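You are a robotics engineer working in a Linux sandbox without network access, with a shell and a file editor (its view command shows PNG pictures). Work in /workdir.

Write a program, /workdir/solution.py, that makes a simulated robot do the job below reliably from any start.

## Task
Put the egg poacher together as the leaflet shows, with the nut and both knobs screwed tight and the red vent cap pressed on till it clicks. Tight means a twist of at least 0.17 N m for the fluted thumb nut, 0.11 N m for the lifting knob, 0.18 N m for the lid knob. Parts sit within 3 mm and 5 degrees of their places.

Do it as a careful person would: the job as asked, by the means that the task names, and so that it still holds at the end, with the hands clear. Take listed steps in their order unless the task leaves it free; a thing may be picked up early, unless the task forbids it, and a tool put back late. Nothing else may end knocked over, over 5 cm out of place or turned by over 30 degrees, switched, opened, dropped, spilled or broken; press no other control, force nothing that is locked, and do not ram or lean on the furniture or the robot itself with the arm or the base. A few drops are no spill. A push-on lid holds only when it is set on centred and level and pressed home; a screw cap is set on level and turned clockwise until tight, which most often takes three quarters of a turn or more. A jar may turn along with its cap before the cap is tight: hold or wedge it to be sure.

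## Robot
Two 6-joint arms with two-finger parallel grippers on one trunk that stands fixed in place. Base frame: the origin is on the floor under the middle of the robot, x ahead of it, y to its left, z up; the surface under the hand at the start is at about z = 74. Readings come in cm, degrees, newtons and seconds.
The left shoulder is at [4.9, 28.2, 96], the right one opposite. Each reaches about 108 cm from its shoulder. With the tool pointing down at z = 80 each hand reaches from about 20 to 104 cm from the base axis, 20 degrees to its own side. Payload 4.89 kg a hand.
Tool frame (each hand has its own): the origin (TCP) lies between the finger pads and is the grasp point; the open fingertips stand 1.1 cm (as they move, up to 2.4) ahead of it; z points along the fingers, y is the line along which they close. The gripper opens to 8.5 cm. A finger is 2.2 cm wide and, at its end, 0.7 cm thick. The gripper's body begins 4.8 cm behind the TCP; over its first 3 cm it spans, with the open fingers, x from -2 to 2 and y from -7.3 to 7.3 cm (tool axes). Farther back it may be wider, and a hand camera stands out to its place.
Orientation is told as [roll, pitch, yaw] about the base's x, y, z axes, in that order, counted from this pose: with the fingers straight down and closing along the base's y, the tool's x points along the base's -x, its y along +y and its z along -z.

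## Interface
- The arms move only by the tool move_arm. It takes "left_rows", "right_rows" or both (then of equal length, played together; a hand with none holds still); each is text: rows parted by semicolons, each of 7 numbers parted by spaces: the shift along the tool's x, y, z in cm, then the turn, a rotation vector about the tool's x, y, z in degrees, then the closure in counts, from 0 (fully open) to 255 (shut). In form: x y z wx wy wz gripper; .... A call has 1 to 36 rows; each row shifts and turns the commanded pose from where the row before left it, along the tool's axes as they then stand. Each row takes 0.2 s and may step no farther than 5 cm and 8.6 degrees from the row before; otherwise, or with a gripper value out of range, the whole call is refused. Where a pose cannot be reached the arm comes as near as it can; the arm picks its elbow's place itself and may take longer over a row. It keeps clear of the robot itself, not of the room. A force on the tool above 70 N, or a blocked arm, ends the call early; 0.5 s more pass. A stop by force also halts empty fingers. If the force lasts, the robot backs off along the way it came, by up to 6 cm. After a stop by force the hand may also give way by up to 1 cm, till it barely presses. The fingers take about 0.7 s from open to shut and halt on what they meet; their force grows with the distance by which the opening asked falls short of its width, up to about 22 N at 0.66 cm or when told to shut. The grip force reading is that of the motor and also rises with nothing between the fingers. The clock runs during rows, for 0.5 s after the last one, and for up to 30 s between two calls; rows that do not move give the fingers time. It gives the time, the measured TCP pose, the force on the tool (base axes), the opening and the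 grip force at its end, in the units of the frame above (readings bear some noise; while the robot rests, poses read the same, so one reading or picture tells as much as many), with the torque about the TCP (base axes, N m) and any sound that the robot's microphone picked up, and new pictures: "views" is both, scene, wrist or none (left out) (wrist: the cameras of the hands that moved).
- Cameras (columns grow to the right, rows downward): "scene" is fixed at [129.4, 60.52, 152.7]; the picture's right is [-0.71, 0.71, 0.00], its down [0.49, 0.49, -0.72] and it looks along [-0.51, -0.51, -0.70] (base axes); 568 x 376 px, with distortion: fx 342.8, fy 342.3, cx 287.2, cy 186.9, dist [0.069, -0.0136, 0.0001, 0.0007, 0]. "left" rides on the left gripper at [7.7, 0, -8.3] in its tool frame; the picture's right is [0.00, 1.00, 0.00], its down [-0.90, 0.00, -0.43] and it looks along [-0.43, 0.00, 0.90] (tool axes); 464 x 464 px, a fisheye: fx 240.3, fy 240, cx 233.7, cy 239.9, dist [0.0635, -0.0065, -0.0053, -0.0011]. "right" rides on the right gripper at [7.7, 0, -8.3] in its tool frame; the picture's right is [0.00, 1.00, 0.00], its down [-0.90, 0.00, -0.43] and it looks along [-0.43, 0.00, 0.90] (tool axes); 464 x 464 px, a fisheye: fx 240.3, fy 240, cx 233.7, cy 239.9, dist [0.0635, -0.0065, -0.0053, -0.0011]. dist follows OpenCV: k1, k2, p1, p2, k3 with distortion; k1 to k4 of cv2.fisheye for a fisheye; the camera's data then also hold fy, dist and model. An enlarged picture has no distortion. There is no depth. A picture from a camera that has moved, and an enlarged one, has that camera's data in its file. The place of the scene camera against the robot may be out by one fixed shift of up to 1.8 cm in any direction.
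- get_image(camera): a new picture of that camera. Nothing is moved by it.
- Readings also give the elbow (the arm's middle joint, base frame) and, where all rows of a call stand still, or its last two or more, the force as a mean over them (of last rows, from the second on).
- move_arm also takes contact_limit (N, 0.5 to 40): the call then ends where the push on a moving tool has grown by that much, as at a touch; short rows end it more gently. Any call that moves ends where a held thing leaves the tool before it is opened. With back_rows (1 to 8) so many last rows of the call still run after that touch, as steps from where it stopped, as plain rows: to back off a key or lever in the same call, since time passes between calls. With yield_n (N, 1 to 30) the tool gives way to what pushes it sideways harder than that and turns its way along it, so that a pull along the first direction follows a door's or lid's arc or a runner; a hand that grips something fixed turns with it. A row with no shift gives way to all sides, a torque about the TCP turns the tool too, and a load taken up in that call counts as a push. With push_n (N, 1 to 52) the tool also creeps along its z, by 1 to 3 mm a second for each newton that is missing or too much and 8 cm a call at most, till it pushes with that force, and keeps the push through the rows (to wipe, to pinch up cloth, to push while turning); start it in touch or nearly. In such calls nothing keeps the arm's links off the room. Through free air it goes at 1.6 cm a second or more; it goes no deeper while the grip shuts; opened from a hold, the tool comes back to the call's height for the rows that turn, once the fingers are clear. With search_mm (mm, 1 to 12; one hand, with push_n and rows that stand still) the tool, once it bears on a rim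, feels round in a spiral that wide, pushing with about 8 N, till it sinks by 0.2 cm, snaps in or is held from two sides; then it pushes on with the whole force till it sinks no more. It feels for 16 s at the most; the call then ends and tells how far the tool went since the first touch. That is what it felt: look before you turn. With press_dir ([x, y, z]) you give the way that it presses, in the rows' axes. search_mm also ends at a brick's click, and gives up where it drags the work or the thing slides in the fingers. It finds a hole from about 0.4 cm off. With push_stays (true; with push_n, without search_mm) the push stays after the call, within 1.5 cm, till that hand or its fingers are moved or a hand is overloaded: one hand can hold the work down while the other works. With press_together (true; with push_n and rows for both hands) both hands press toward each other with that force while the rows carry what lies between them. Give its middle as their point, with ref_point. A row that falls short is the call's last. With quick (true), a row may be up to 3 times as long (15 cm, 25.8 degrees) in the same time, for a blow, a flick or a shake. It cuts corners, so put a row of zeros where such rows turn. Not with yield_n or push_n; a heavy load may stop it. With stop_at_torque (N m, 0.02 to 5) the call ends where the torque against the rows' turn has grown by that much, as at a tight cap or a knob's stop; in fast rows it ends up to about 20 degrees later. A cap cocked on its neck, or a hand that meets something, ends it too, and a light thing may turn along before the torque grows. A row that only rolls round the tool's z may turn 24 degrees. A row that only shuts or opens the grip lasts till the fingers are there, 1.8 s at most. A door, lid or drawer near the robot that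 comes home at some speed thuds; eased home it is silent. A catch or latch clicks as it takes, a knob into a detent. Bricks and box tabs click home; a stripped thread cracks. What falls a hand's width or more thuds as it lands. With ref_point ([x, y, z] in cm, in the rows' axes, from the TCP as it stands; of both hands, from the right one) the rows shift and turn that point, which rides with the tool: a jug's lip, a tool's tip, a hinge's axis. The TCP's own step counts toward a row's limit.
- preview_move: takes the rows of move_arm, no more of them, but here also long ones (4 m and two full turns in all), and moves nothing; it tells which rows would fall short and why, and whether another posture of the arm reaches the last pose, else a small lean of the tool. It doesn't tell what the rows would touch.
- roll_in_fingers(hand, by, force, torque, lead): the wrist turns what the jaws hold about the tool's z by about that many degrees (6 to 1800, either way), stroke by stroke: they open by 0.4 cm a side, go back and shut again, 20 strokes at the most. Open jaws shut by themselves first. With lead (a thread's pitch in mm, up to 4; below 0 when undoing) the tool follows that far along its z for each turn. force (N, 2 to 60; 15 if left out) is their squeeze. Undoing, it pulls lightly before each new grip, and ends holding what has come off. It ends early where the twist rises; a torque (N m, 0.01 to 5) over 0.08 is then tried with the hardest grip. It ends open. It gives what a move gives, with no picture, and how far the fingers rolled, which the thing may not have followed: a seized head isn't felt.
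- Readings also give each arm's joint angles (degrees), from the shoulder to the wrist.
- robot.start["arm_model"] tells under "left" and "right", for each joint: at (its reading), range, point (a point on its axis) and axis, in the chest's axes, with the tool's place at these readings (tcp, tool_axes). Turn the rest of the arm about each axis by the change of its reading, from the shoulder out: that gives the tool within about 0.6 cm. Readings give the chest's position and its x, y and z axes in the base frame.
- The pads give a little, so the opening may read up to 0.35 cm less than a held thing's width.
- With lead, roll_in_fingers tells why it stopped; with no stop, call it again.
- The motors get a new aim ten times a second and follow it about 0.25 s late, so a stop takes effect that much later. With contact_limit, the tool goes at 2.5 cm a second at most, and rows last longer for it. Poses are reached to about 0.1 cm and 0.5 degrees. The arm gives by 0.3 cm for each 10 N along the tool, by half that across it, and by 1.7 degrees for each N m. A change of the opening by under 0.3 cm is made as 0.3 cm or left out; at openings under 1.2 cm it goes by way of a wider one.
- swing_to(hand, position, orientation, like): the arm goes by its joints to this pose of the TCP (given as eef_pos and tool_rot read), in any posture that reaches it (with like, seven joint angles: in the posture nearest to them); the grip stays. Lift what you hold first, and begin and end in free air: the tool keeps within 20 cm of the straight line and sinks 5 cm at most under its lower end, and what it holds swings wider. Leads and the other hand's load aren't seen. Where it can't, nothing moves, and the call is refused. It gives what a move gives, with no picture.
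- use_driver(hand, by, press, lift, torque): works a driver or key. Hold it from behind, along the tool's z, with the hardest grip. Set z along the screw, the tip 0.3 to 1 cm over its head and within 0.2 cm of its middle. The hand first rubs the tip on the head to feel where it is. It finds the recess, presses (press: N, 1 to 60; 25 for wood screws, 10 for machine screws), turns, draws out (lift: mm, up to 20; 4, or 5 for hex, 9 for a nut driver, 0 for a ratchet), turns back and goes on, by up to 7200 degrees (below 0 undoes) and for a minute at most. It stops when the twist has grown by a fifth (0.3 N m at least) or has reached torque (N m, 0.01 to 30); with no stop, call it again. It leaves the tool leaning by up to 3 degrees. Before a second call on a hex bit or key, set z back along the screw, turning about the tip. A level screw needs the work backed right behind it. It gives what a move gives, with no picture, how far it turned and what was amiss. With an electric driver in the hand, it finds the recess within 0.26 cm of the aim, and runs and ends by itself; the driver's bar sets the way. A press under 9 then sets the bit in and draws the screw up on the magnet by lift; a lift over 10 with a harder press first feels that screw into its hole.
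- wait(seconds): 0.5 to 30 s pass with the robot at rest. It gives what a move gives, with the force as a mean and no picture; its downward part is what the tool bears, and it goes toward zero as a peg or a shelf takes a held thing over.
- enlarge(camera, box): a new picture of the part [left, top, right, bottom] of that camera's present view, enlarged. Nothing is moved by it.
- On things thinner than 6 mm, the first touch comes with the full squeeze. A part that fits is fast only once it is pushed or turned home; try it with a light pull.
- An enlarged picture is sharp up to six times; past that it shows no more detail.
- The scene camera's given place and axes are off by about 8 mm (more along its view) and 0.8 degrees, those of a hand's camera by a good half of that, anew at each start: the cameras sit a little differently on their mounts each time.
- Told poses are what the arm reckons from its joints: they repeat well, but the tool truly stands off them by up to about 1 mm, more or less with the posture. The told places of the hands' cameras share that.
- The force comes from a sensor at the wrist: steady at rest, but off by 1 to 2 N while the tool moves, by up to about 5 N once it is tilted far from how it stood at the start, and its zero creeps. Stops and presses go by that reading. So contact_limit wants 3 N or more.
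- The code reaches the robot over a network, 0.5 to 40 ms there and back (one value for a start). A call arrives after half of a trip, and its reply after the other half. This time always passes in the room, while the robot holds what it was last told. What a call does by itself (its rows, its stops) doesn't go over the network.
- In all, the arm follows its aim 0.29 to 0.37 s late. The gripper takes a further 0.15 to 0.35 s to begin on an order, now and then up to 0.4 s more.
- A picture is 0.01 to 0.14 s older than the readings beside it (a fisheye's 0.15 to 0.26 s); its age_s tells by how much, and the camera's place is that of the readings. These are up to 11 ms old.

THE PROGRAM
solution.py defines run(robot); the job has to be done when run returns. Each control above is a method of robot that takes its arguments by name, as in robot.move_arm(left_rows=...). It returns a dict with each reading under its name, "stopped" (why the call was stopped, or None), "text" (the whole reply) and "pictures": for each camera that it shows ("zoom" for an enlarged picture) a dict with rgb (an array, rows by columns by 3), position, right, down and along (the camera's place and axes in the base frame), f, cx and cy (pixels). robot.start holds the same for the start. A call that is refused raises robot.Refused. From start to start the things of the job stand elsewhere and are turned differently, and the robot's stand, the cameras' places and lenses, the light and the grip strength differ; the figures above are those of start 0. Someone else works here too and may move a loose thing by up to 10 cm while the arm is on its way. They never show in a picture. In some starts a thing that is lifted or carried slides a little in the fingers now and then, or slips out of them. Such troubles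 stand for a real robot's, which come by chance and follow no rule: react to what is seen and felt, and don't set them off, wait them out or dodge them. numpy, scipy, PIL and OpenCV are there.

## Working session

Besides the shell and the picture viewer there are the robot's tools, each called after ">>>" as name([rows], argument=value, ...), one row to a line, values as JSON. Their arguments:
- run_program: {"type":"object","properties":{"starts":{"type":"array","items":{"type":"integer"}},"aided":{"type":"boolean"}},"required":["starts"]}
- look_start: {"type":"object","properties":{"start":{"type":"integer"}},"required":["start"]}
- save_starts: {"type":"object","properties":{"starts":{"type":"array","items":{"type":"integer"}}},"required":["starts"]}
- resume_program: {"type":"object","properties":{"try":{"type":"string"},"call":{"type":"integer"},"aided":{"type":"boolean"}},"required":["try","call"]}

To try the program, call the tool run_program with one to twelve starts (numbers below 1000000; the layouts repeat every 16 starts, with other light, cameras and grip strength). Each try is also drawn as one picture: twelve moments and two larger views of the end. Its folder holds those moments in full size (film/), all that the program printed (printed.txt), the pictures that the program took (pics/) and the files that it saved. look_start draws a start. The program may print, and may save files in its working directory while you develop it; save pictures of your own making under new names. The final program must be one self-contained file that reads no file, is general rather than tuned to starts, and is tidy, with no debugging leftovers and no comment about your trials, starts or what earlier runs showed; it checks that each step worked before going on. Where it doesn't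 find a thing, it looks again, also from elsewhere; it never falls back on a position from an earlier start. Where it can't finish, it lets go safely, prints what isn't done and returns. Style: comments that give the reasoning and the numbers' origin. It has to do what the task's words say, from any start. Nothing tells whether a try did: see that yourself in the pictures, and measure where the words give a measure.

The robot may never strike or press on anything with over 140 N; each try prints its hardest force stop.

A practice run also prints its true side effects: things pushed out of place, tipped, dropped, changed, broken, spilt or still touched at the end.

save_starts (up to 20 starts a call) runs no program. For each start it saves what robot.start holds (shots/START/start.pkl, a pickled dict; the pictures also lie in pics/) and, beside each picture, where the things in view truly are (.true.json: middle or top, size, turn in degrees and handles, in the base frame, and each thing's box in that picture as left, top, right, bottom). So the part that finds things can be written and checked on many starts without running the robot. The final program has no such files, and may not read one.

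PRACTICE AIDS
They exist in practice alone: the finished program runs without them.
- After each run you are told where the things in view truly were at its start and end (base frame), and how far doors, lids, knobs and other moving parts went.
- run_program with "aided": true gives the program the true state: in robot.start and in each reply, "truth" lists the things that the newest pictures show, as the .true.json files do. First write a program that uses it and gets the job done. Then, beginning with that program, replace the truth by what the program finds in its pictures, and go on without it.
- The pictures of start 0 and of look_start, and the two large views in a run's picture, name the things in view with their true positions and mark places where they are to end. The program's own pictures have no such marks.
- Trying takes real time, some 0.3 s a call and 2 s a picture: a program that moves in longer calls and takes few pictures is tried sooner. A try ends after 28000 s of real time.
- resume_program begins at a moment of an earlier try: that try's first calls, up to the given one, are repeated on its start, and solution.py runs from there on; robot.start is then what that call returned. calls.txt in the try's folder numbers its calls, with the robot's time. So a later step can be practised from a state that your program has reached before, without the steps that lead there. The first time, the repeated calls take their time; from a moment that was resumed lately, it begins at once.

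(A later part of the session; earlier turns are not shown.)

```bash
cd /workdir; cat src/50_plan.py
```

```text
# ----------------------------------------------------------------------------
# Planning: which hand takes a part with which grip, and by which way it goes
# ----------------------------------------------------------------------------

LEAST_ROOM = 0.12        # a grip may come this near to other things
TIP_ROOM = 0.08          # its fingertips this near to the table
WAY_ROOM = 1.5           # and an arm on its way this near
CRUISE = 7.5             # the hand crosses the table above any part that may have been moved there
BACK_OFF = 5.0           # the hand looks, and comes in, from this far behind a grip

SWEEP_GAP = 1.0          # the handle comes down this far from a part that it is to push

# goal is the pose in which the move leaves the part.
Move = namedtuple("Move", "cost hand grip goal")
# A part is wanted in one of poses, held by one of grips; it comes there straight
# from the matching one of entries. With spins the wrist then has to screw it.
Goal = namedtuple("Goal", "poses entries grips spins costs", defaults=[False, 0.0])


def place_balls(poses, balls):
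    return np.einsum("mij,kj->mki", poses[:, :3, :3], balls[:, :3]) + poses[:, None, :3, 3]


def tips_height(tools, widths):
    """The height of the lowest corner of the fingertips, shut on these widths."""
    tips = np.array([(1.1, width / 2 + 0.7, tip_ahead(width)) for width in widths])
    return tools[:, 2, 3] + tools[:, 2, 2] * tips[:, 2] - (abs(tools[:, 2, :2]) * tips[:, :2]).sum(1)


def tiltings(kind, grip, tilt):
    """The turns from upright that give a held part this tilt. A pinched part is turned about the line
    between the pads. The handle, held by its faces, can only be rolled half way off its side, before
    a finger meets the table; but from 58 degrees of tilt it falls flat by itself."""
    closing = grip.hold[:3, 1]
    if abs(closing[2]) < 0.3:
        return [turn(*(t * closing)) for t in {tilt, -tilt}]
    askew = math.degrees(math.atan(closing[1] / closing[2]))
    return [turn(x=t + askew) for t in (tilt, -tilt) if kind is HANDLE and tilt >= 45]


class Planner:
    """Knows the table's height, the parts and the hands."""

    def __init__(self, hands, table):
        self.hands, self.table = hands, table
        self.parts = []
        self.bare = None             # a polygon that is known to be table top
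        self.blocked = []            # outlines on it where nothing is to be set down
        self.random = np.random.default_rng(0)

    def the(self, kind):
        return next(part for part in self.parts if part.kind is kind)

    def supposing(self, parts):
        """A planner for a table with these parts on it."""
        other = copy.copy(self)
        other.parts = parts
        return other

    def room(self, points, radii, skip=()):
        """For each row of balls, the least room to the parts."""
        least = np.full(len(points), 9.0)
        radii = np.broadcast_to(radii, points.shape[:2])
        for part in self.parts:
            if part not in skip:
                far = np.linalg.norm(points - part.middle, axis=2) - radii
                rows, cols = np.nonzero(far < 1.5 * part.kind.shape.radius + 3)
                np.minimum.at(least, rows, part.distance(points[rows, cols]) - radii[rows, cols])
        return least

    def arm_room(self, hand, q, opening, skip=(), load=None):
        """The least room of arm, gripper and load (balls in the tool's frame)."""
        poses, gripper = hand.arm.poses(q), hand_balls(round(opening, 1))
        links, radii = hand.arm.balls(q)
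        balls = gripper if load is None else np.vstack([gripper, load])
        points, radii = np.concatenate([links, place_balls(poses, balls)], 1), np.r_[radii, balls[:, 3]]
        least = self.room(points, radii, skip)
        # Grips bring the pads close to the table on purpose; the rest keeps off it.
        height = points[..., 2] - radii - self.table
        height[:, links.shape[1]:links.shape[1] + PAD_BALLS + 20] += 1.0
        return np.minimum(least, height.min(1))

    def pose_costs(self, hand, poses, opening, skip=(), load=None):
        """Low where the hand has room and reach to spare; infinite where it can't be."""
        q, ok = hand.arm.solve(poses)
        costs = np.full(len(poses), np.inf)
        if ok.any():
            room = self.arm_room(hand, q[ok], opening, skip, load)
            elbow, roll = np.degrees(q[ok, 2]), abs(np.degrees(q[ok, 5]))
            strain = np.maximum(25 - elbow, 0) / 15 + np.maximum(roll - 140, 0) / 25 + roll / 400
            costs[ok] = np.where(room < LEAST_ROOM, np.inf, 2 * np.maximum(1.2 - room, 0) ** 2 + strain)
        return costs

    def column_costs(self, hand, part, grips, tools, backs):
        """The cost of gripping or releasing at tools, coming from backs."""
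        costs = np.zeros(len(grips))
        for opening in {g.opening for g in grips}:
            rows = np.array([g.opening == opening for g in grips])
            for share in (0.0, 1.0, 0.5):
                rows &= np.isfinite(costs)
                poses = tools[rows] + share * (backs[rows] - tools[rows])
                costs[rows] = np.maximum(costs[rows], self.pose_costs(hand, poses, opening, [part]))
        return costs

    def table_costs(self, hand, part, poses, grips):
        """The cost of each grip on the part as it lies at poses."""
        holds = np.array([g.hold for g in grips])
        poses = np.broadcast_to(poses, holds.shape)
        tools = poses @ holds
        backs = tools @ shift(z=-BACK_OFF)
        costs = self.column_costs(hand, part, grips, tools, backs)
        # The corners of the shut fingertips must clear the table,
        costs[tips_height(tools, [g.width for g in grips]) < self.table + TIP_ROOM] = np.inf
        # the camera and the gripper's body the part itself,
        rows, bulk = np.isfinite(costs), hand_balls(FULL_OPENING)[-4:]
        own = distance_to(part.kind.body, np.eye(4), place_balls(holds[rows], bulk)) - bulk[:, 3]
        costs[rows] += np.where(own.min(1, initial=9) < 0.3, np.inf, 0)
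        # and the part, as it is lifted, the things around it, unless it lies against them already.
        for share in (0.0, 0.3, 0.65, 1.0):
            rows = np.isfinite(costs)
            lifted = poses[rows] + share * (backs[rows] - tools[rows])
            room = self.room(place_balls(lifted, part.kind.balls), part.kind.balls[:, 3], [part])
            if not share:
                least = np.full(len(grips), np.nan)
                least[rows] = np.minimum(room - 0.3, 0)
            else:
                costs[rows] += np.where(room < least[rows], np.inf, 0.3 * np.maximum(0.8 - room, 0))
        # After a miss, a grip of another kind is tried.
        for missed_by, tool in part.misses:
            alike = (abs(tools - tool)[:, :3] < [0.4, 0.4, 0.4, 1.5]).all((1, 2))
            costs += 1.5 * (missed_by is hand) * alike
        return costs + [g.cost for g in grips]

    def goal_costs(self, hand, part, grip, goal):
        """The cost of putting the part into each of the goal's poses."""
        tools = goal.poses @ grip.hold
        costs = goal.costs + self.column_costs(hand, part, [grip] * len(tools), tools, goal.entries @ grip.hold)
        if goal.spins:       # the wrist will turn clockwise from here, by strokes
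            for angle in (40, 80, 120):
                rows = np.isfinite(costs)
                costs[rows] += 0.2 * self.pose_costs(hand, tools[rows] @ turn(z=angle), grip.opening, [part])
        return costs

    def direct(self, part, pose, goal, hands=None):
        """The best way to take the part from pose straight to its place, or None."""
        best, grips = Move(np.inf, None, None, None), goal.grips
        for hand in hands or self.hands:
            costs = self.table_costs(hand, part, pose, grips)
            for k in np.argsort(costs):
                if costs[k] + np.min(goal.costs) >= best.cost:
                    break
                after = self.goal_costs(hand, part, grips[k], goal)
                if costs[k] + after.min() < best.cost:
                    best = Move(costs[k] + after.min(), hand, grips[k], goal.poses[after.argmin()])
        return best if best.hand else None

    def best_grip(self, part, poses, spins=False):
        """The hand and grip that can take a seated part through these poses."""
        goal = Goal(poses, raised(poses, BACK_OFF), [g for g in part.kind.grips if g.fits and g.cost < 0.8], spins)
        options = [(self.goal_costs(hand, part, grip, goal).max() + grip.cost + flat_gap(hand.pose, part.pose) / 50,
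                    hand, grip) for hand in self.hands for grip in goal.grips]
        cost, hand, grip = min(options, key=lambda option: option[0])
        if cost == np.inf:
            raise Trouble(f"the {part.kind.name} can't be gripped where it sits")
        return hand, grip

    def ease(self, part):
        """The cost of the best grip on a part where it lies."""
        return min(self.table_costs(hand, part, part.pose, part.kind.grips).min() for hand in self.hands)

    def under_handle(self):
        """The fitted handle stands out over this piece of the table, and shuts in what lies there."""
        return apply(self.the(PAN).pose @ HANDLE_SEAT, block(-2, 19, -4, 4, 0, 0))

    def free_places(self, part, pose):
        """Spots for the part on known table top; for each the poses in twelve turns, and their room."""
        low, cell = self.bare.min(0) - 12, 0.5

        def cells(points):
            return np.rint((points[..., :2] - low) / cell).astype(np.int32)

        ground = np.zeros(cells(self.bare.max(0) + 12)[::-1], np.uint8)
        cv2.fillConvexPoly(ground, cells(self.bare), 1)
        inside = cv2.distanceTransform(ground, cv2.DIST_L2, 5) * cell
        ground[:] = 1
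        taken = [apply(other.pose, other.kind.shape.corners) for other in self.parts if other is not part]
        for corners in self.blocked + taken + [self.under_handle()]:
            cv2.fillConvexPoly(ground, cv2.convexHull(cells(corners)), 0)
        apart = cv2.distanceTransform(ground, cv2.DIST_L2, 5) * cell
        spots = np.argwhere(inside[::6, ::6] > 2)[:, ::-1] * 6 * cell + low
        centred = shift(*-part.kind.shape.middle[:2])
        turns = np.array([level(0, 0, 0, yaw_of(pose) + a) @ centred for a in range(0, 360, 30)])
        balls = part.kind.balls
        col, row = np.moveaxis(cells(place_balls(turns, balls)[None, ..., :2] + spots[:, None, None]), -1, 0)
        rooms = np.where(inside[row, col].min(2) > 0, (apart[row, col] - balls[:, 3]).min(2), 0)
        return [(spot, shift(*spot, self.table) @ turns, room) for spot, room in zip(spots, rooms) if room.max() > 1.5]

    def set_downs(self, part, pose, places):
        """For each place in turn, the ways to move the part there from pose, the best first."""
        takes = []
        for hand in self.hands:
            costs = self.table_costs(hand, part, pose, part.kind.grips)
            takes += [(costs[k], hand, part.kind.grips[k]) for k in np.argsort(costs)[:4] if np.isfinite(costs[k])]
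        turned = np.minimum(np.arange(12), 12 - np.arange(12)) / 20
        for _, poses, rooms in places if takes else []:
            free, moves = rooms > 1.5, []
            for cost, hand, grip in takes:
                costs = cost + turned[free] + self.table_costs(hand, part, poses[free], [grip] * free.sum())
                costs += np.maximum(4 - rooms[free], 0) / 3
                moves += [Move(c, hand, grip, p) for c, p in zip(costs, poses[free]) if c < np.inf]
            yield sorted(moves, key=lambda move: move.cost)

    def fitters(self, part, goal):
        """The hands that could put the part in its place at all."""
        grips = sorted(goal.grips, key=lambda g: g.cost)
        return [hand for hand in self.hands if any(self.goal_costs(hand, part, g, goal).min() < np.inf for g in grips)]

    def detour(self, part, pose, goal, depth=2):
        """The first move of a way that sets the part down and takes it anew:
        from far off it is fetched with leaning fingers, or passed between hands."""
        hands = self.fitters(part, goal)
        here = apply(pose, part.kind.shape.middle)[:2]

        def dislike(place):
            spot, _, rooms = place
            stretch = {hand: math.dist(spot, hand.arm.shoulder[:2]) for hand in self.hands}
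            # Upright fingers reach 90 cm from a shoulder; 80 leaves the elbow high.
            return (math.dist(spot, here) + 4 * max(min(stretch[hand] for hand in hands) - 80, 0)
                    + (len(hands) == 1) * max(max(stretch.values()) - 85, 0) + 5 * max(4 - rooms.max(), 0))

        if not hands:
            return None
        found, halfway = [], []
        for moves in self.set_downs(part, pose, sorted(self.free_places(part, pose), key=dislike)[:60]):
            halfway += moves[:1]
            for move in moves[:5]:
                then = self.direct(part, move.goal, goal, hands)
                if then:
                    found.append(move._replace(cost=move.cost + then.cost))
                    break
            if len(found) >= 5:
                break
        if not found and depth > 1:
            for move in sorted(halfway, key=lambda move: move.cost)[:6]:
                then = self.detour(part, move.goal, goal, depth - 1)
                if then:
                    return move._replace(cost=move.cost + then.cost + 2)
        return min(found, key=lambda move: move.cost, default=None)

    def takes(self, part):
        """The grips that can be had on a fallen part, as moves without a goal; the best come first."""
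        grips = list(part.kind.grips) if tilt_of(part.pose) < 45 else EDGEWISE_GRIPS * (part.kind is HANDLE)
        grips += fallen_grips(part.kind, part.pose) if part.kind.girth else []
        moves = [Move(cost, hand, grip, None) for hand in self.hands if grips
                 for cost, grip in zip(self.table_costs(hand, part, part.pose, grips), grips) if cost < np.inf]
        return sorted(moves, key=lambda move: move.cost)

    def uncovering(self, part):
        """By how far the pan is to be turned if a small part lies under its handle, else 0.
        25 degrees take even the bracket 5 cm away, and are less than anything may be turned."""
        pan = self.the(PAN)
        x, y, z = apply(inv(pan.pose), part.middle)
        if part.kind.girth and pan.riders and 9 < x < 29 and abs(y) < part.kind.shape.radius + 2 and z < 4:
            around = self.supposing([other for other in self.parts if other.loose or other.kind is LEAFLET])
            for angle in math.copysign(1, y) * np.array([-25, 25, -15]):
                poses = np.array([pan.pose @ turn(z=a) @ HANDLE_SEAT for a in np.linspace(0, angle, 6)])
                if around.room(place_balls(poses, HANDLE.balls), HANDLE.balls[:, 3]).min() > 0.3:
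                    return angle
        return 0

    def stand(self, part, takes):
        """The best way to set a part down near by with one of these grips, and as nearly
        upright as the hand can lean. What can't be stood up at once is laid with its
        top toward the robot, from where the next grip can do more."""
        places, around = self.free_places(part, part.pose), {}
        for hand in {move.hand for move in takes}:
            dislikes = [math.dist(spot, part.middle[:2]) / 20 + max(math.dist(spot, hand.arm.shoulder[:2]) - 78, 0) / 4
                        + max(4 - rooms.max(), 0) / 3 for spot, _, rooms in places]
            around[hand] = [(pose, dislikes[k] + max(3 - room, 0) / 3) for k in np.argsort(dislikes)[:30]
                            for pose, room in zip(*places[k][1:]) if room > 1.5]
        for tilt in (0, 10, 25, 45, 70, 90, 120, None):
            if tilt is None:     # as it lies
                turns = [(move, shift(*-part.pose[:3, 3]) @ part.pose) for move in takes]
            else:
                turns = [(move, T) for move in takes for T in tiltings(part.kind, move.grip, tilt)]
            # The gripper's body meets the table when the fingers lean by 70 degrees.
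            turns = [(move, part.kind.shape.resting(T, 0)) for move, T in turns
                     if tilt_of(T @ move.grip.hold) > 110 and around[move.hand]]
            unlike, found = {}, []
            for move, T in turns:
                tool = T @ move.grip.hold
                if tips_height(tool[None], [move.grip.width])[0] > TIP_ROOM:
                    unlike.setdefault((move.hand, *tool[2, :3].round(2)), (move, T))
            for move, T in list(unlike.values())[:16]:
                poses, costs = map(np.array, zip(*around[move.hand]))
                poses = poses @ T
                outward = (poses[:, :2, 2] * (poses[:, :2, 3] - move.hand.arm.shoulder[:2])).sum(1) / 80
                costs += move.cost + outward + self.table_costs(move.hand, part, poses, [move.grip] * len(poses))
                found += [move._replace(cost=costs.min(), goal=poses[costs.argmin()])] * bool(costs.min() < np.inf)
            if found:
                return min(found, key=lambda move: move.cost)
        raise Trouble(f"no way was found to move the {part.kind.name}")

    def ease_alone(self, part, pose):
        """How easy a grip would be at pose with the other loose parts out of the way."""
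        moved = Part(part.kind, pose)
        return self.supposing([moved] + [other for other in self.parts if not other.loose]).ease(moved)

    def sweeps(self, part):
        """The strokes with the handle that would push a part to where it is easier to grip, as a
        goal: they begin at its poses and end at its entries, and cost what the grip then would."""
        handle, ease = self.the(HANDLE), self.ease_alone(part, part.pose)
        # The handle pushes with a side, 3 cm from either end, or less surely with an end.
        faces = [(turn(z=90 * side) @ shift(-x, 1.3 * side), 0) for side in (1, -1) for x in (2.0, 13.5)]
        faces += [(shift(-16.7), 0.7), (turn(z=180) @ shift(1.1), 0.7)]
        strokes = []
        for heading, length in itertools.product(range(0, 360, 15), (6, 8.5, 11)):
            way = level(*part.pose[:3, 3], heading)
            path = np.array([shift(*(far * way[:3, 0])) for far in np.linspace(0, length, 7)])
            moved = shift(*(length - SWEEP_GAP) * way[:3, 0]) @ part.pose
            room = self.room(place_balls(path[2:] @ part.pose, part.kind.balls), part.kind.balls[:, 3], [part, handle])
            if room.min() < 0.3 or cv2.pointPolygonTest(self.bare.astype(np.float32), moved[:2, 3], False) < 0:
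                continue
            then = self.ease_alone(part, moved)
            for face, cost in faces if then < ease - 0.5 else []:
                poses = path @ way @ shift(-part.kind.shape.radius - SWEEP_GAP) @ face
                if self.room(place_balls(poses, HANDLE.balls), HANDLE.balls[:, 3], [part, handle]).min() > 0.3:
                    strokes.append((poses[0], poses[-1], then + cost))
        if strokes:
            starts, ends, costs = map(np.array, zip(*strokes))
            goal = Goal(starts, ends, [g for g in HANDLE.grips if abs(g.hold[2, 1]) < 0.01], costs=costs)
            if self.direct(handle, handle.pose, goal) or self.detour(handle, handle.pose, goal):
                return goal
        return None

    def lifted_posture(self, hand, pose, height):
        """The posture that far above pose, drawn in toward the shoulder as need be."""
        inward = np.r_[hand.arm.shoulder[:2] - pose[:2, 3], 0]
        poses = np.array([shift(*(inward * k / np.linalg.norm(inward) + height * UP)) @ pose for k in range(0, 16)])
        q, _ = hand.arm.solve(poses)
        return q[np.argmax(q[:, 2] > math.radians(14))]

    def way(self, hand, start, goal, opening, skip=(), load=None):
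        """Poses from start to goal. The arm goes by its joints, which keeps it
        within reach, and as low as the things on the table allow."""
        ends, _ = hand.arm.solve(np.array([start, goal]))
        other = next(other for other in self.hands if other is not hand)
        (theirs, radii), bulk = other.arm.balls(other.posture), hand_balls(FULL_OPENING)[-4:]
        theirs = np.vstack([theirs, apply(other.pose, bulk[:, :3]), other.pose[:3, 3]])
        radii = np.r_[radii, bulk[:, 3], 7]      # the last ball holds the open fingers

        def room(q):
            least = self.arm_room(hand, q, opening, skip, load)
            ours, our_radii = hand.arm.balls(q)
            ours = np.concatenate([ours, hand.arm.poses(q)[:, None, :3, 3]], 1)
            apart = np.linalg.norm(ours[:, :, None] - theirs, axis=3) - np.r_[our_radii, 10][:, None] - radii
            return np.minimum(least, apart.min((1, 2)))

        def through(vias):
            knots = np.array([ends[0], *vias, ends[1]])
            poses = hand.arm.poses(knots)
            steps = [math.ceil(max(gap(a, b)[0] / 1.2, np.degrees(abs(qb - qa)).max() / 4, 1))
                     for a, b, qa, qb in zip(poses, poses[1:], knots, knots[1:])]
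            return np.vstack([knots[:1]] + [np.linspace(a, b, n + 1)[1:] for a, b, n in zip(knots, knots[1:], steps)])

        def candidates():
            yield []
            for up, down in sorted(itertools.product((0, 3, 7, 12, 18, 26, 34), repeat=2), key=sum)[1:]:
                yield [self.lifted_posture(hand, start, up), self.lifted_posture(hand, goal, down)]
            for _ in range(250):
                vias = [self.lifted_posture(hand, shift(*self.random.normal(0, 7, 2)) @ pose,
                                            self.random.uniform(0, 30)) for pose in (start, goal)]
                for via in vias:
                    via[3:5] *= self.random.random()
                    via[5] = ends[0, 5] + (ends[1, 5] - ends[0, 5]) * self.random.random()
                yield vias

        def height(poses):
            balls = np.vstack([hand_balls(round(opening, 1))] + [load] * (load is not None))
            return (place_balls(poses, balls)[..., 2] - balls[:, 3]).min(1) - self.table

        at_ends, end_heights = room(ends) - 0.1, height(np.array([start, goal])) - 0.3
        for tried, vias in enumerate(candidates()):
            q = through(vias)
            poses = hand.arm.poses(q)
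            # Near a low or cramped end, what is asked for grows from what that end has.
            from_ends = [np.linalg.norm(poses[:, :3, 3] - pose[:3, 3], axis=1) for pose in (start, goal)]
            cruise = np.minimum(CRUISE, np.min([h + 0.4 * d for h, d in zip(end_heights, from_ends)], 0))
            if tried < 100 and (height(poses) < cruise).any():
                continue
            needed = np.min([a + 0.15 * np.maximum(d - 2, 0) for a, d in zip(at_ends, from_ends)], 0)
            needed = np.minimum(needed, WAY_ROOM)
            if (room(q[::4]) >= needed[::4]).all() and (room(q) >= needed).all():
                return poses
        return None
```

```bash
cd /workdir; sed -n 280,330p src/60_work.py; grep -v "^  #\|^    ev\|^hint\|^CLUES\|see settled" runs/068_start160/log.txt | cut -c1-220 | head -120
```

```text
        return height > -0.5 and room > -0.5 * (1 + part.kind.shape.radius) and bool(stands or room < 0.8)

    def clues(self, view, part, last):
        """Where a lost part may lie: at patches of its hue that no other part explains, on the table or
        on what stands in front of it. A grey part makes no patch on others, so there it is guessed."""
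        kind, pan, clues = part.kind, self.the(PAN), []
        known = [other for other in self.parts if not other.astray
                 and (kind not in HUE_OF or other.kind in (kind, LEAFLET))]
        for score, _, pose in HueMap(view, self.table, known).sightings(kind, 4, True):
            way = view.pose[:3, 3] - pose[:3, 3]
            poses = np.array([shift(*(way * height / way[2])) @ pose for height in np.arange(0, 15, 0.25)])
            free = self.room_for(part, poses) > -0.4
            landings = [poses[0], *poses[1:][free[1:] & ~free[:-1]]]
            clues += [Clue(min(score, 0.6), apply(landing, kind.shape.middle), 2.5)
                      for landing in landings if score > FAINT]
        if kind not in HUE_OF and flat_gap(last, pan.pose) < 30:
            heights = (0.45, 4.0, 7.0) if self.the(LID).loose else (8.5,)       # its floor, the plate, its rim; the lid
            clues += [Clue(FAINT, pan.pose[:3, 3] + (z + kind.shape.middle[2]) * UP, 9.0) for z in heights]
        return clues + [Clue(FAINT, apply(last, kind.shape.middle), 8.0)] * (not kind.girth)

    def hint(self, hand, part, clue):
        """The pose near a clue that best matches one close-up."""
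        kind = part.kind
        part.pose = shift(*clue.middle - kind.shape.middle)
        views = self.views_of(hand, part, clue.span + 2.5)
        floor = part.pose[2, 3] if part.pose[2, 3] < self.table + 1 else None
        starts = guesses(kind, views, clue.middle, clue.span, floor)
        fits = [climb(kind, views, starts[0], 2.0 * (floor is None))] + settled(kind, views, starts, floor)
        # One picture tells little of the distance, so a pose that would float or sink only counts for less.
        if floor is not None and not kind.girth:
            fits = [(pose, share - 0.2 * (not self.could_rest(part, pose))) for pose, share in fits]
        pose, share = max(fits, key=lambda result: result[1])
        # A few edges fit anywhere, so a pose that is mostly hidden counts for less.
        in_view = views[0].unhidden(apply(pose, kind.shape.corners)).mean()
        return Hint(clue.score + share * min(1, 1.5 * in_view), pose, views[0], floor)

    def examine(self, part, hint):
        """Looks from three sides, slanting enough to show a bore, to tell how a
        part lies. Gives the share of its outline that is seen, or 0 if it isn't there."""
        kind, views, part.pose = part.kind, [hint.view], hint.pose
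        first = math.degrees(math.atan2(*(part.middle - hint.view.pose[:3, 3])[1::-1]))
        for heading in (first, first + 120, first - 120):
            hand = self.go_to_see(part.middle, 20 + kind.shape.radius, heading, 24 if kind.girth else 0, part)
            views += self.views_of(hand, part, 3.5)
        pose, _ = climb(kind, views, hint.pose, 3.0 * (hint.floor is None))
        views, middle = views[1:], apply(pose if hint.floor is None else hint.pose, kind.shape.middle)
        starts = guesses(kind, views, middle, 2.5, hint.floor)
        fits = [climb(kind, views, start) for start in starts]
        fits += settled(kind, views, [hint.pose] + starts, hint.floor)
        pose = max([pose] + [found for found, _ in fits],
                   key=lambda pose: (self.could_rest(part, pose), math.prod(evidence(kind.whole, views, pose))))
scan trivet(53.85 36.55 74.00 y112.3 t0.0)0.82 cup(63.71 -4.41 74.00 y-1.3 t0.0)0.89 cup(82.09 24.14 74.00 y-57.8 t0.0)0.87 cup(75.45 37.69 74.00 y2.1 t0.0)0.86 finger guard(68.93 -20.03 74.00 y-0.0 t0.0)0.82 lid knob(82
scan pan(94.94 -22.25 74.00 y-69.9 t0.0)0.54 pan(79.70 -3.04 74.00 y95.2 t0.0)0.53 handle(101.55 22.03 74.00 y104.8 t0.0)0.83 cup(90.73 49.13 74.00 y-157.8 t0.0)0.85 lifting knob(100.60 10.50 74.00 y2.2 t0.0)0.71 (23s)
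scan  (7s)
scan  (9s)
scan pan(80.16 -2.80 74.00 y94.7 t0.0)0.59 plate(55.56 -38.53 74.00 y7.4 t0.0)0.92 lid knob(81.59 -26.12 74.00 y-0.0 t0.0)0.73 (19s)
scan pan(94.82 -24.65 74.00 y-4.7 t0.0)0.38 pan(80.42 -2.90 74.00 y94.0 t0.0)0.48 lid(97.73 -26.64 74.00 y168.6 t0.0)0.70 vent cap(72.82 23.91 74.00 y-0.0 t0.0)0.89 (20s)
scan pan(94.91 -29.11 74.00 y19.0 t0.0)0.40 (16s)
scan lid(55.52 -39.37 74.00 y-59.5 t0.0)0.26 handle(41.94 -21.94 74.00 y1.1 t0.0)0.24 (19s)
FIND PAN
see find_pan pan (79.94 -2.75 73.99 y95.5 t0.0) moved [0.08 -0.05 0.00 0.00 0.00 -1.27] share 0.84
see find_pan pan (79.95 -2.73 73.99 y95.2 t0.0) moved [0.02 -0.02 0.00 0.00 0.00 -0.23] share 0.76
see look_at_each plate (54.95 -39.39 73.99 y7.5 t0.0) moved [-0.02 -0.07 0.00 0.00 0.00 0.05] share 0.96
see look_at_each lid (97.52 -27.13 73.99 y168.7 t0.0) moved [-0.02 -0.00 0.00 0.00 0.00 -0.03] share 0.90
see look_at_each lid knob (81.46 -26.57 73.99 y-0.1 t0.0) moved [-0.38 0.08 0.00 0.00 0.00 0.00] share 0.94
see look_at_each finger guard (68.63 -19.48 73.99 y-0.1 t0.0) moved [-0.27 0.11 0.00 0.00 0.00 0.00] share 0.82
see look_at_each cup (63.67 -4.14 73.99 y-2.0 t0.0) moved [-0.12 0.04 0.00 0.00 0.00 -0.63] share 0.96
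see look_at_each lifting knob (100.61 10.53 73.99 y3.4 t0.0) moved [0.06 -0.03 0.00 0.00 0.00 1.27] share 0.93
see look_at_each nut (73.58 17.33 73.99 y-24.0 t0.0) moved [0.00 0.03 0.00 0.00 0.00 0.02] share 0.55
see look_at_each cup (82.11 23.98 73.99 y-58.2 t0.0) moved [0.11 0.09 0.00 0.00 0.00 -0.28] share 0.96
see look_at_each vent cap (71.95 24.32 73.99 y-0.1 t0.0) moved [0.09 0.05 0.00 0.00 0.00 0.00] share 1.00
see look_at_each handle (101.68 21.88 73.99 y104.5 t0.0) moved [-0.10 -0.14 0.00 0.00 0.00 -0.23] share 0.96
see look_at_each trivet (54.19 36.78 73.99 y111.8 t0.0) moved [0.21 -0.17 0.00 0.00 0.00 -0.32] share 0.94
see look_at_each cup (75.76 37.56 73.99 y1.5 t0.0) moved [0.26 0.07 0.00 0.00 0.00 -0.45] share 0.95
see look_at_each cup (91.28 49.08 73.99 y-157.6 t0.0) moved [-0.36 -0.04 0.00 0.00 0.00 0.36] share 0.96
SURVEY table 73.99 leaflet(59.00 -1.40 73.99 y-0.0 t0.0); plate(54.95 -39.39 73.99 y7.5 t0.0); vent cap(71.95 24.32 73.99 y-0.1 t0.0); cup(63.67 -4.14 73.99 y-2.0 t0.0); cup(82.11 23.98 73.99 y-58.2 t0.0); cup(75.76 37.5
STEP 0 handle call 117 t 192.8
SWEEPS lifting knob (100.61 10.53 73.99 y3.4 t0.0)
strokes 183 (15s)
TAKE handle (101.68 21.88 73.99 y104.5 t0.0) left lean 27 cost 1.6 width 2.55 fits False
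see seize handle (101.60 21.83 73.99 y104.2 t0.0) moved [-0.02 0.09 0.00 0.00 0.00 -0.29] share 0.89
see seize handle (101.70 21.74 73.99 y104.1 t0.0) moved [-0.12 -0.08 0.00 0.00 0.00 -0.06] share 0.82
hold vs grip [0.07 -0.06 0.02 -0.03 -0.10 -0.07] bias [0.04 -0.00 -0.01 0.00 0.08 0.00] share 0.79 (17s)
slid 0.06 hold vs grip [0.07 -0.04 0.01 -0.03 -0.30 0.13] (1s)
LOWERED handle left -0.00 push 1.5 (6s)
STAND 1 takes, cost 3.1 (68.57 10.30 73.99 y104.9 t0.0) (0s)
PUT handle (68.57 10.30 73.99 y104.9 t0.0) left lean 27
slid 0.09 hold vs grip [0.13 -0.06 -0.03 -0.03 -0.33 0.01] (1s)
LOWERED handle left -0.03 push 3.4 (7s)
see put_down handle (68.57 10.46 73.99 y105.2 t0.0) moved [0.12 -0.05 0.00 0.00 0.00 0.15] share 0.83
FIND lifting knob
EXAMINE (95.09 5.22 73.92 y-0.3 t0.5)
see examine lifting knob (95.07 5.21 73.99 y-0.4 t0.0) moved [0.06 -0.00 0.00 0.00 0.00 0.26] share 0.74
EXAMINED 0.9583313541788283 (95.07 5.21 73.99 y-0.4 t0.0) fallen False (20s)
FOUND (95.07 5.21 73.99 y-0.4 t0.0) (25s)
TAKE handle (68.57 10.46 73.99 y105.2 t0.0) left lean 0 cost 0.0 width 2.45 fits True
see seize handle (68.52 10.55 73.99 y105.4 t0.0) moved [0.10 0.02 0.00 0.00 0.00 0.25] share 0.94
see seize handle (68.58 10.59 73.99 y106.0 t0.0) moved [0.02 -0.06 0.00 0.00 0.00 0.60] share 0.78
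hold vs grip [0.07 -0.04 0.05 0.00 0.00 0.54] bias [-0.02 0.01 0.08 0.00 0.36 0.01] share 0.79 (26s)
slid 0.04 hold vs grip [0.07 -0.03 0.03 -0.00 0.15 0.48] (1s)
see insert pan (80.73 -2.67 73.99 y96.7 t0.0) moved [-0.01 -0.78 0.00 0.00 0.00 1.41] share 0.07
TROUBLE in insert : the pan is not where it was
STAND 1 takes, cost 0.5 (65.87 22.60 73.99 y-84.9 t0.0) (0s)
PUT handle (65.87 22.60 73.99 y-84.9 t0.0) left lean 0
slid 0.07 hold vs grip [0.11 -0.05 0.02 -0.00 0.18 0.61] (1s)
LOWERED handle left -0.05 push 1.4 (9s)
FIND PAN
see find_pan pan (88.63 -4.79 73.99 y97.3 t0.0) moved [-0.09 -0.17 0.00 0.00 0.00 0.08] share 0.82
see find_pan pan (88.69 -4.80 73.99 y97.3 t0.0) moved [-0.02 -0.06 0.00 0.00 0.00 -0.03] share 0.76
FIND handle
EXAMINE (65.94 22.70 73.99 y-85.5 t0.0)
see examine handle (65.94 22.73 73.99 y-85.5 t0.0) moved [-0.01 0.01 0.00 0.00 0.00 0.01] share 0.93
EXAMINED 0.9684420144716154 (65.94 22.73 73.99 y-85.5 t0.0) fallen False (30s)
FOUND (65.94 22.73 73.99 y-85.5 t0.0) (51s)
STEP 0 handle call 188 t 365.8
SWEEPS lifting knob (95.07 5.21 73.99 y-0.4 t0.0)
strokes None (4s)
TAKE cup (82.11 23.98 73.99 y-58.2 t0.0) left lean 0 cost 0.0 width 6.8 fits False
see seize cup (82.14 23.97 73.99 y-58.3 t0.0) moved [0.02 0.02 0.00 0.00 0.00 -0.10] share 0.95
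see seize cup (82.08 23.92 73.99 y-58.9 t0.0) moved [0.01 -0.08 0.00 0.00 0.00 -0.56] share 0.47
hold vs grip [-0.06 0.10 -0.09 0.00 0.10 -0.75] bias [0.01 0.01 -0.01 0.04 -0.04 -0.00] share 0.47 (26s)
PUT cup (75.56 8.83 73.99 y-58.2 t0.0) left lean 0
slid 0.05 hold vs grip [-0.01 0.11 -0.09 -0.00 -0.00 -0.75] (1s)
LOWERED cup left -0.02 push 0.4 (9s)
see put_down cup (75.54 8.97 73.99 y-57.3 t0.0) moved [-0.09 0.12 0.00 0.00 0.00 1.03] share 0.94
TAKE handle (65.94 22.73 73.99 y-85.5 t0.0) left lean 0 cost 0.0 width 2.45 fits True
see seize handle (65.93 22.64 73.99 y-85.4 t0.0) moved [0.09 -0.02 0.00 0.00 0.00 0.09] share 0.96
see seize handle (66.00 22.65 73.99 y-85.5 t0.0) moved [-0.00 0.08 0.00 0.00 0.00 -0.07] share 0.81
hold vs grip [-0.04 -0.04 0.05 -0.20 0.10 -0.27] bias [-0.02 -0.00 0.09 -0.00 0.46 0.00] share 0.83 (13s)
slid 0.47 hold vs grip [-0.26 -0.07 0.18 -0.19 -0.99 1.42] (1s)
TROUBLE in insert : the handle has slid in the fingers
STAND 1 takes, cost 1.2 (65.38 19.54 73.99 y-81.3 t0.0) (0s)
PUT handle (65.38 19.54 73.99 y-81.3 t0.0) left lean 1
slid 0.05 hold vs grip [-0.03 -0.06 0.04 -0.20 0.19 -0.15] (1s)
LOWERED handle left -0.05 push 1.3 (10s)
FIND handle
EXAMINE (65.34 19.50 73.99 y-81.1 t0.0)
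see examine handle (65.33 19.52 73.99 y-81.1 t0.0) moved [0.00 -0.00 0.00 0.00 0.00 0.01] share 0.93
EXAMINED 0.9732159019721611 (65.33 19.52 73.99 y-81.1 t0.0) fallen False (54s)
FOUND (65.33 19.52 73.99 y-81.1 t0.0) (88s)
STEP 0 handle call 234 t 498.5
SWEEPS lifting knob (95.07 5.21 73.99 y-0.4 t0.0)
strokes None (14s)
TAKE handle (65.33 19.52 73.99 y-81.1 t0.0) left lean 0 cost 0.0 width 2.45 fits True
see seize handle (65.34 19.47 73.99 y-81.0 t0.0) moved [0.05 -0.01 0.00 0.00 0.00 0.11] share 0.89
see seize handle (65.44 19.46 73.99 y-81.1 t0.0) moved [0.03 0.10 0.00 0.00 0.00 -0.07] share 0.81
hold vs grip [0.03 -0.04 -0.01 0.10 -0.10 -0.28] bias [-0.02 0.00 0.06 -0.00 0.36 0.01] share 0.81 (26s)
slid 0.09 hold vs grip [-0.03 -0.01 -0.04 0.10 0.21 -0.44] (1s)
see insert pan (88.74 -4.78 73.99 y97.4 t0.0) moved [0.02 -0.05 0.00 0.00 0.00 0.14] share 0.74
LOWERED handle left -0.04 push 2.2 (11s)
see see_seated pan (88.80 -4.84 73.99 y97.5 t0.0) moved [-0.07 -0.05 0.00 0.00 0.00 0.10] share 0.76
see see_seated handle (87.50 6.12 78.73 y98.6 t2.2) moved [-0.06 -0.15 0.15 0.03 2.20 1.05] share 0.94
INSPECT handle [-0.06 -0.15 0.00 0.00 0.00 1.05] -> None (5s)
STEP 1 nut call 256 t 570.8
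TAKE nut (73.58 17.33 73.99 y-24.0 t0.0) left lean 0 cost 0.0 width 2.45 fits True
see seize nut (73.55 17.33 73.99 y-22.5 t0.0) moved [-0.03 -0.01 0.00 0.00 0.00 1.56] share 0.57
see seize nut (73.68 17.31 73.99 y-24.3 t0.0) moved [0.13 0.03 0.00 0.00 0.00 -1.80] share 0.88
hold vs grip [0.14 -0.01 0.03 0.40 -0.11 -1.88] bias [0.01 0.01 -0.01 0.02 -0.05 0.00] share 0.89 (9s)
slid 0.04 hold vs grip [0.11 -0.02 0.05 0.40 -0.11 -1.86] (1s)
see insert pan (88.75 -4.84 73.99 y97.4 t0.0) moved [0.01 0.06 0.00 0.00 0.00 -0.11] share 0.64
STUD [0.07 0.03] (1s)
LOWERED nut left 0.62 push -0.8 (4s)
STARTED True (8s)
SCREW
TIGHTEN zero 0.01
TIGHT True (11s)
see see_seated pan (88.71 -4.81 73.99 y97.2 t0.0) moved [0.04 0.03 0.00 0.00 0.00 -0.26] share 0.72
see see_seated nut (87.06 8.71 80.19 y95.6 t0.0) moved [0.02 -0.04 0.00 0.00 0.00 -1.61] share 0.88
INSPECT nut [0.02 -0.04 0.00 0.00 0.00 -1.61] -> None (4s)
STEP 2 trivet call 329 t 727.6
TAKE trivet (54.19 36.78 73.99 y111.8 t0.0) left lean 17 cost 0.7 width 1.8 fits True
```

```bash
cd /workdir; cat src/25_parts.py
```

```text
# ----------------------------------------------------------------------------
# The parts. Sizes are measured from enlarged pictures. Each part's origin lies
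# on its axis at its foot; the handle's is the hole at its inner end.
# ----------------------------------------------------------------------------

FULL_OPENING = 8.52


def tip_ahead(opening):
    """How far the fingertips stand ahead of the TCP: they swing on a 5.75 cm
    link, from the stated 1.1 cm when open to 2.4 cm when shut."""
    return math.sqrt(5.75 ** 2 - (opening / 2 - 0.56) ** 2) - 3.3


# hold is the tool's pose in the part's frame; fits says that the part can be
# put in its place with this grip, and not only be moved about the table.
Grip = namedtuple("Grip", "hold width opening cost fits")
LEANS = (0, 6, -6, 12, -12, 17, -17, 22, -22, 27, -27, 32, -32, 37, -37, 44, -44, 50)
ROLLS = (0, 8, -8, 15, -15)


def grip_at(tip, heading, lean, width, fits, play=1.6, roll=0.0, cost=0.0):
    """The grip whose fingertips' middle lies at tip. Upright fingers are liked best."""
    hold = level(*tip, heading) @ turn(y=-lean) @ turn(x=roll) @ TOOL_DOWN @ shift(z=-tip_ahead(width))
    return Grip(hold, width, min(width + play, FULL_OPENING), cost + abs(lean) / 25 + abs(roll) / 12, fits)


def pinch(floor, width, headings, fit_lean=-1, x=0.0, rolls=(0,), **more):
    """Grips on an upright piece at x, with the fingertips no lower than floor.
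    Leaning fingers reach farther; their lowest corner then stays near the
    piece's axis, so that the pads still cover it."""
    grips = []
    for heading, lean, roll in itertools.product(headings, LEANS, rolls):
        a, way = math.radians(lean), math.radians(heading)
        ahead = np.sign(lean) * (1.1 * math.cos(a) - 1.1 + 0.6 * min(1, abs(lean) / 25))
        rise = 1.1 * abs(math.sin(a)) + width / 2 * abs(math.sin(math.radians(roll)))
        tip = x + ahead * math.cos(way), ahead * math.sin(way), floor + rise
        grips.append(grip_at(tip, heading, lean, width, abs(lean) <= fit_lean and not roll, roll=roll, **more))
    return grips


def tab_grips():
    """A cup goes into the pan held by the two narrow edges of its tab: between
    tab and pan wall there is no room for a finger. The pads end 0.15 cm outside
    the tab, and can lean only away from the wall. With the camera on the outer
    side the fingers hide most of the cup."""
    grips = []
    for lean in (0, 12, 22):
        a = math.radians(lean)
        tip = 3.45 + 0.3 * math.tan(a) - 1.1 * math.cos(a), 0, 3.2 + 1.3 * math.tan(a) - 1.1 * math.sin(a)
        grips += [grip_at(tip, 0, lean, 1.8, True, 0.8), grip_at(tip, 180, -lean, 1.8, True, 0.8, cost=0.7)]
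    return grips


def fallen_grips(kind, pose):
    """Grips on a small part in any attitude; the fingers close along the level. If that
    is across its axis, a turn about that line stands it up. The other grips, and those
    with one side of the pads, are for a part that has rolled against something."""
    height, girth = kind.girth
    toward, grips = math.degrees(math.atan2(pose[1, 2], pose[0, 2])), []
    for heading in toward + np.arange(0, 360, 30):
        closing = level(0, 0, 0, heading)[:3, 1]
        if abs(closing @ pose[:3, 2]) < 0.15:
            point, width, leans, cost = apply(pose, (0, 0, height)), girth, range(-66, 67, 6), 0
        else:
            middle = apply(pose, kind.shape.middle)
            spread = (apply(pose, kind.shape.corners) - middle) @ closing
            point, width = middle + closing * (spread.max() + spread.min()) / 2, round(np.ptp(spread), 1)
            leans, cost = range(-48, 49, 12), width / kind.shape.radius
        for lean, depth, aside in itertools.product(leans, (1.0, 0.6, 0.3, 0.1), (0, 0.5, -0.5, 0.8, -0.8)):
            hold = inv(pose) @ tool_pose(point, heading, lean) @ shift(aside, 0, depth - tip_ahead(width))
            awkward = abs(lean) / 50 + 1 - depth + 2 * aside ** 2
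            grips.append(Grip(hold, width, min(width + 1.6, FULL_OPENING), cost + awkward, False))
    return grips


class Kind:
    """shape is what a camera sees, body what the arms must keep clear of.
    The part looks alike after a turn by period (0: after any turn). A part that
    can fall over has a girth: the height and width at which it is then gripped.
    includes names another kind that is drawn as a piece of this shape. patches
    are the pieces that each need a close-up, where one would show too little."""

    def __init__(self, name, shape, body, period, grips=(), girth=None, includes=None, patches=None):
        self.name, self.shape, self.body, self.period = name, shape, body, period
        self.grips, self.girth, self.includes = grips, girth, includes
        self.patches = patches or [shape.corners]

    @cached_property
    def marks(self):
        """What shows how the part is turned: the pieces off its axis, if it has any."""
        solids = [s for s in self.shape.solids if math.hypot(*s.middle[:2]) > 1]
        return Shape(solids, floor=self.shape.floor) if solids else self.shape

    @cached_property
    def whole(self):
        """The shape down to its foot, so that all attitudes are judged alike."""
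        shape = copy.copy(self.shape)
        shape.floor = -1
        return shape

    @cached_property
    def balls(self):
        """Points that fill the part, each with its depth under the surface."""
        step = max(0.7, self.shape.radius / 6)
        low, high = self.shape.corners.min(0), self.shape.corners.max(0)
        axes = [np.linspace(a, b, math.ceil((b - a) / step) + 1) for a, b in zip(low, high)]
        points = np.stack(np.meshgrid(*axes), -1).reshape(-1, 3)
        depth = -distance_to(self.body, np.eye(4), points)
        return np.c_[points, np.maximum(depth, 0)][depth > -0.4 * step]


ALL_ROUND = range(0, 360, 15)
FLATS = np.arange(22.5, 360, 45)        # a grip across an eight-sided piece turns it to these headings
ARMS = (90, 210, 330)                   # the trivet's arms, from the handle (leaflet, step 4)
HOLES = (45, 135, 225, 315)             # the plate's holes (steps 5 and 7)
VENT = -90                              # the lid's vent (the view from above)
HOLE_RING = 5.2
HOLE_DISCS = [(*level(0, 0, 0, a)[:2, 0] * HOLE_RING, 0.3, 3.05) for a in HOLES]
HANDLE_OUTLINE = [(-1.08, -1.1), (13, -1.39), (16.68, -0.97), (16.68, 0.97), (13, 1.39), (-1.08, 1.1)]

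PAN = Kind(
    "pan",
    Shape([Solid(rod(9.4, 0, 7, n=96), [(0, 0, 7, 9.18)]), block(9.4, 15.2, -1.37, 1.37, 4.15, 4.6),
           stud(0.3, 4.6, 6.1, 11.1), stud(0.29, 4.6, 7.0, 13.6)], [ring(9.18, 7, n=96)], floor=4.2),
    [tube(9.2, 9.6, 0, 7), tube(0, 9.4, 0, 0.4), box(9.4, 15.2, 1.4, 4.15, 4.6), box(9.4, 11.5, 0.4, 1.8, 4.2),
     box(11.5, 13.5, 0.4, 2.9, 4.2), tube(0, 0.3, 4.2, 6.1, 11.1), tube(0, 0.3, 4.2, 7, 13.6)], 360,
    patches=[ring(9.4, 7), block(9.4, 15.2, -1.4, 1.4, 4.6, 7)])
HANDLE = Kind(
    "handle",
    Shape([prism(HANDLE_OUTLINE, 0, 1.55)],
          [ring(r, z, x, n=24) for r, x in ((0.32, 0), (0.32, 2.5), (0.38, 15.15)) for z in (0, 1.55)]),
    [box(-1.1, 16.7, 1.4, 0, 1.6)], 360,
    # It is fitted with the camera toward its inner end, where it sees the holes and the pins.
    [grip for x, width in ((1.0, 2.25), (5.0, 2.45), (7.5, 2.55), (10.0, 2.65), (13.0, 2.75)) for heading in (0, 180)
     for grip in pinch(0.3, width, [heading], 27 if heading == 0 and 4 < x < 11 else -1, x, ROLLS,
                       cost=abs(x - 5) / 5)])
# Fallen on its narrow side, it is taken by the upper centimetre of its faces.
EDGEWISE_GRIPS = [grip._replace(hold=shift(z=1.55 / 2) @ turn(x=side) @ grip.hold)
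                  for side in (90, -90) for x in (0.5, 3, 5.5, 8, 10.5, 13)
                  for grip in pinch(0.1, 1.55, (0, 180), x=x, rolls=ROLLS, play=1.2, cost=abs(x - 8) / 5)]
HANDLE_SEAT = shift(11.1, 0, 4.6)
# The handle hides the bracket that showed how the pan is turned, and takes its place.
HANDLED_PAN = Kind(
    "pan",
    Shape([PAN.shape.solids[0], apply(HANDLE_SEAT, HANDLE.shape.corners[:12])], [ring(9.18, 7, n=96)], floor=4.7),
    PAN.body, 360, includes=HANDLE, patches=[ring(9.4, 7), apply(HANDLE_SEAT, HANDLE.shape.corners)])
NUT = Kind(
    "nut",
    Shape([np.vstack([padded(ring(0.85, 0, n=8), rounded(0.42, 1.35, 2.52, 0.2)), ring(0.8, 1.15)]), rod(0.8, 0, 1.15)],
          [ring(0.42, 0, n=24)]),
    [tube(0, 1.27, 0, 2.5)], 45, pinch(0.8, 2.45, FLATS, 0, rolls=ROLLS), (1.8, 2.45))
TRIVET = Kind(
    "trivet",
    Shape([apply(turn(z=a), block(0, 9, -0.56, 0.56, 0, 0.38)) for a in ARMS]
          + [lathe([(1.42, 0), (1.42, 0.45), (0.9, 0.72)]), rod(0.9, 0.72, 3.2), stud(0.395, 3.2, 5.8)]),
    [box(0, 9, 0.6, 0, 0.4, a) for a in ARMS] + [tube(0, 0.9, 0, 3.2), tube(0, 0.4, 0, 5.8)], 120,
    pinch(1.1, 1.8, ALL_ROUND, 22))
PLATE = Kind(
    "plate",
    Shape([Solid(rod(8.85, 0, 0.3, n=96), HOLE_DISCS), rod(1.1, 0.3, 1.82)],
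          [ring(0.41, 1.82, n=24)] + [ring(r, z, x, y) for x, y, z, r in HOLE_DISCS]),
    [tube(0, 8.85, 0, 0.3), tube(0, 1.1, 0, 1.8)], 90, pinch(0.5, 2.05, FLATS, 22))
LIFTING_KNOB = Kind(
    "lifting knob",
    Shape([padded(ring(0.8, 0, n=6), rounded(0.545, 1.4, 2.52, 0.3)), rod(0.9, 0, 1.4)], [ring(0.52, 0, n=24)]),
    [tube(0, 1.35, 0, 2.5)], 60, pinch(0.8, 2.5, range(0, 360, 60), 0, rolls=ROLLS), (1.85, 2.55))
CUP = Kind(
    "cup",
    Shape([rod(3.4, 2.6, 2.9), lathe([(1.9, 0), (2.9, 2.6)]),
           padded([(x, y) for x in (3.05, 3.15) for y in (-0.74, 0.74)], rounded(0.15, 2.9, 4.8, 0.14))],
          [ring(2.7, 2.9)]),
    [tube(0, 2.4, 0, 1.3), tube(0, 3.0, 1.3, 2.6), tube(0, 3.4, 2.6, 2.9), box(2.9, 3.3, 0.9, 2.9, 4.8)], 360,
    tab_grips() + pinch(1.5, 6.8, [a for a in ALL_ROUND if abs(wrap(a, 180)) <= 45])
    + pinch(3.2, 0.4, (90, 270), x=3.1, cost=0.5) + pinch(3.1, 1.8, (0, 180), x=3.1, rolls=ROLLS, cost=0.5),
    (2.75, 6.8))
# Likewise the four cups hide the plate's holes.
FILLED_PLATE = Kind(
    "plate",
    Shape(PLATE.shape.solids + [rod(3.4, 0.3, 0.6, x, y) for x, y, *_ in HOLE_DISCS],
          [ring(2.7, 0.6, x, y) for x, y, *_ in HOLE_DISCS]),
    PLATE.body, 90, includes=CUP)
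LID = Kind(
    "lid",
    Shape([Solid(rod(9.8, 0.72, 1.06, n=96), [(0, 0, 1.06, 8.7)]), rod(1.29, 3.2, 4.82), stud(0.39, 4.82, 6.9),
           rod(0.9, 2.1, 3.02, 6.0), stud(0.4, 3.02, 3.82, 6.0)], [ring(8.7, 1.06, n=96)]),
    [tube(0, 9.8, 0, 1.1), tube(0, 7, 0, 2.3), tube(0, 4, 0, 3.1), tube(0, 1.3, 0, 4.8), tube(0, 0.4, 0, 6.9),
     tube(0, 0.9, 0, 3, 6.0), tube(0, 0.4, 0, 3.9, 6.0)], 360, pinch(3.45, 2.6, ALL_ROUND, 30))
GUARD = Kind(
    "finger guard",
    Shape([rod(2.79, 0, 0.4), rod(1.1, 0.4, 1.2)], [ring(0.44, z, n=24) for z in (0, 1.2)]),
    [tube(0, 2.8, 0, 0.4), tube(0, 1.1, 0, 1.2)], 0, pinch(0.55, 2.2, ALL_ROUND, 22), (0.2, 5.6))
LID_KNOB = Kind(
    "lid knob",
    Shape([lathe(rounded(1.99, 1.55, 2.98, 0.33, 0.38)), rod(1.07, 0, 1.55)], [ring(0.52, 0, n=24)]),
    [tube(0, 2, 1.5, 3), tube(0, 1.05, 0, 1.5)], 0, pinch(1.0, 4.0, ALL_ROUND, 0), (2.27, 4.0))
CAP = Kind(
    "vent cap",
    Shape([lathe(rounded(0.895, 0, 1.68, 0.2))], [ring(0.5, 0, n=24)]),
    [tube(0, 0.9, 0, 1.7)], 0,
    pinch(0.4, 1.8, ALL_ROUND, 12) + pinch(0.75, 1.8, range(0, 360, 10), rolls=ROLLS, play=1.2, cost=0.5), (0.85, 1.8))
# The leaflet's origin is the middle of its lower edge; it faces along x and leans back by 30 degrees.
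BOARD = shift(z=0.5) @ turn(y=-30)
LEAFLET = Kind(
    "leaflet",
    Shape([apply(BOARD, block(-0.1, 0, -21, 21, 0, 29.7))]),
    [box(-19.3, 0.2, 21, 0, 0.6)], 360)


class Part:
    def __init__(self, kind, pose):
        self.kind, self.pose = kind, pose
        self.base = None             # the part that it sits on, once it is in its place
        self.seat = None             # and that place, in the frame of the base
        self.riders = []             # the parts that sit on it
        self.lost = False            # it has to be looked for
        self.fallen = False          # it lies tilted, or on something else than the table
        self.turns = 0               # how far it has run down its thread
        self.fast = False            # it is screwed tight or pressed home
        self.checked = False         # it has been seen to sit as it should
        self.swept = 0               # how often it has been swept nearer
        self.catches = 0             # how often it has caught on its way in
        self.allowance = np.zeros(2)     # and how far to the side it is therefore aimed
        self.misses = []             # the hands, and their poses, with which a grip on it failed

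    @property
    def look(self):
        """What it is fitted with in pictures."""
        if any(rider.kind is NUT and rider.fast for rider in self.riders):
            return HANDLED_PAN
        return FILLED_PLATE if sum(rider.kind is CUP for rider in self.riders) == len(HOLES) else self.kind

    @property
    def loose(self):
        return self.base is None and self.kind not in (PAN, LEAFLET)

    @property
    def astray(self):
        """Nothing is known of where it is."""
        return self.lost and self.loose

    def join(self, base, seat):
        self.base, self.seat = base, seat
        base.riders.append(self)

    def part_from_base(self):
        self.base.riders.remove(self)
        self.base, self.fast, self.checked = None, False, False

    def recount_turn(self, place):
        """Of the poses in which it looks alike, takes the one that is turned most like place."""
        angle = yaw_of(place) - yaw_of(self.pose)
        periods = turn(z=angle - wrap(angle, self.kind.period))
        self.pose = self.pose @ periods
        for rider in self.riders:
            rider.seat = inv(periods) @ rider.seat

    def move(self, pose):
        for rider in self.riders:
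            rider.move(pose @ inv(self.pose) @ rider.pose)
        self.pose = pose

    def covers(self, point):
        """Whether the part stands on this spot of the table."""
        return self.distance(np.array([(*point[:2], self.pose[2, 3] + z) for z in (0.15, 1.0)])).min() < 0.3

    def distance(self, points):
        near = distance_to(self.kind.body, self.pose, points)
        if self.kind is LEAFLET:
            near = np.minimum(near, distance_to([box(-0.6, 0.1, 21, 0, 30)], self.pose @ BOARD, points))
        return near

    @property
    def middle(self):
        return apply(self.pose, self.kind.shape.middle)


# The leaflet's list of parts, the largest first.
COUNTS = {PAN: 1, LID: 1, PLATE: 1, TRIVET: 1, HANDLE: 1, CUP: 4,
          GUARD: 1, LID_KNOB: 1, NUT: 1, LIFTING_KNOB: 1, CAP: 1}
# Until the table has been seen, the arms keep out of a block as high as the leaflet.
UNSEEN = Kind("unseen", Shape([block(22, 130, -90, 90, 0, 27)]), [box(22, 130, 90, 0, 27)], 0)
```

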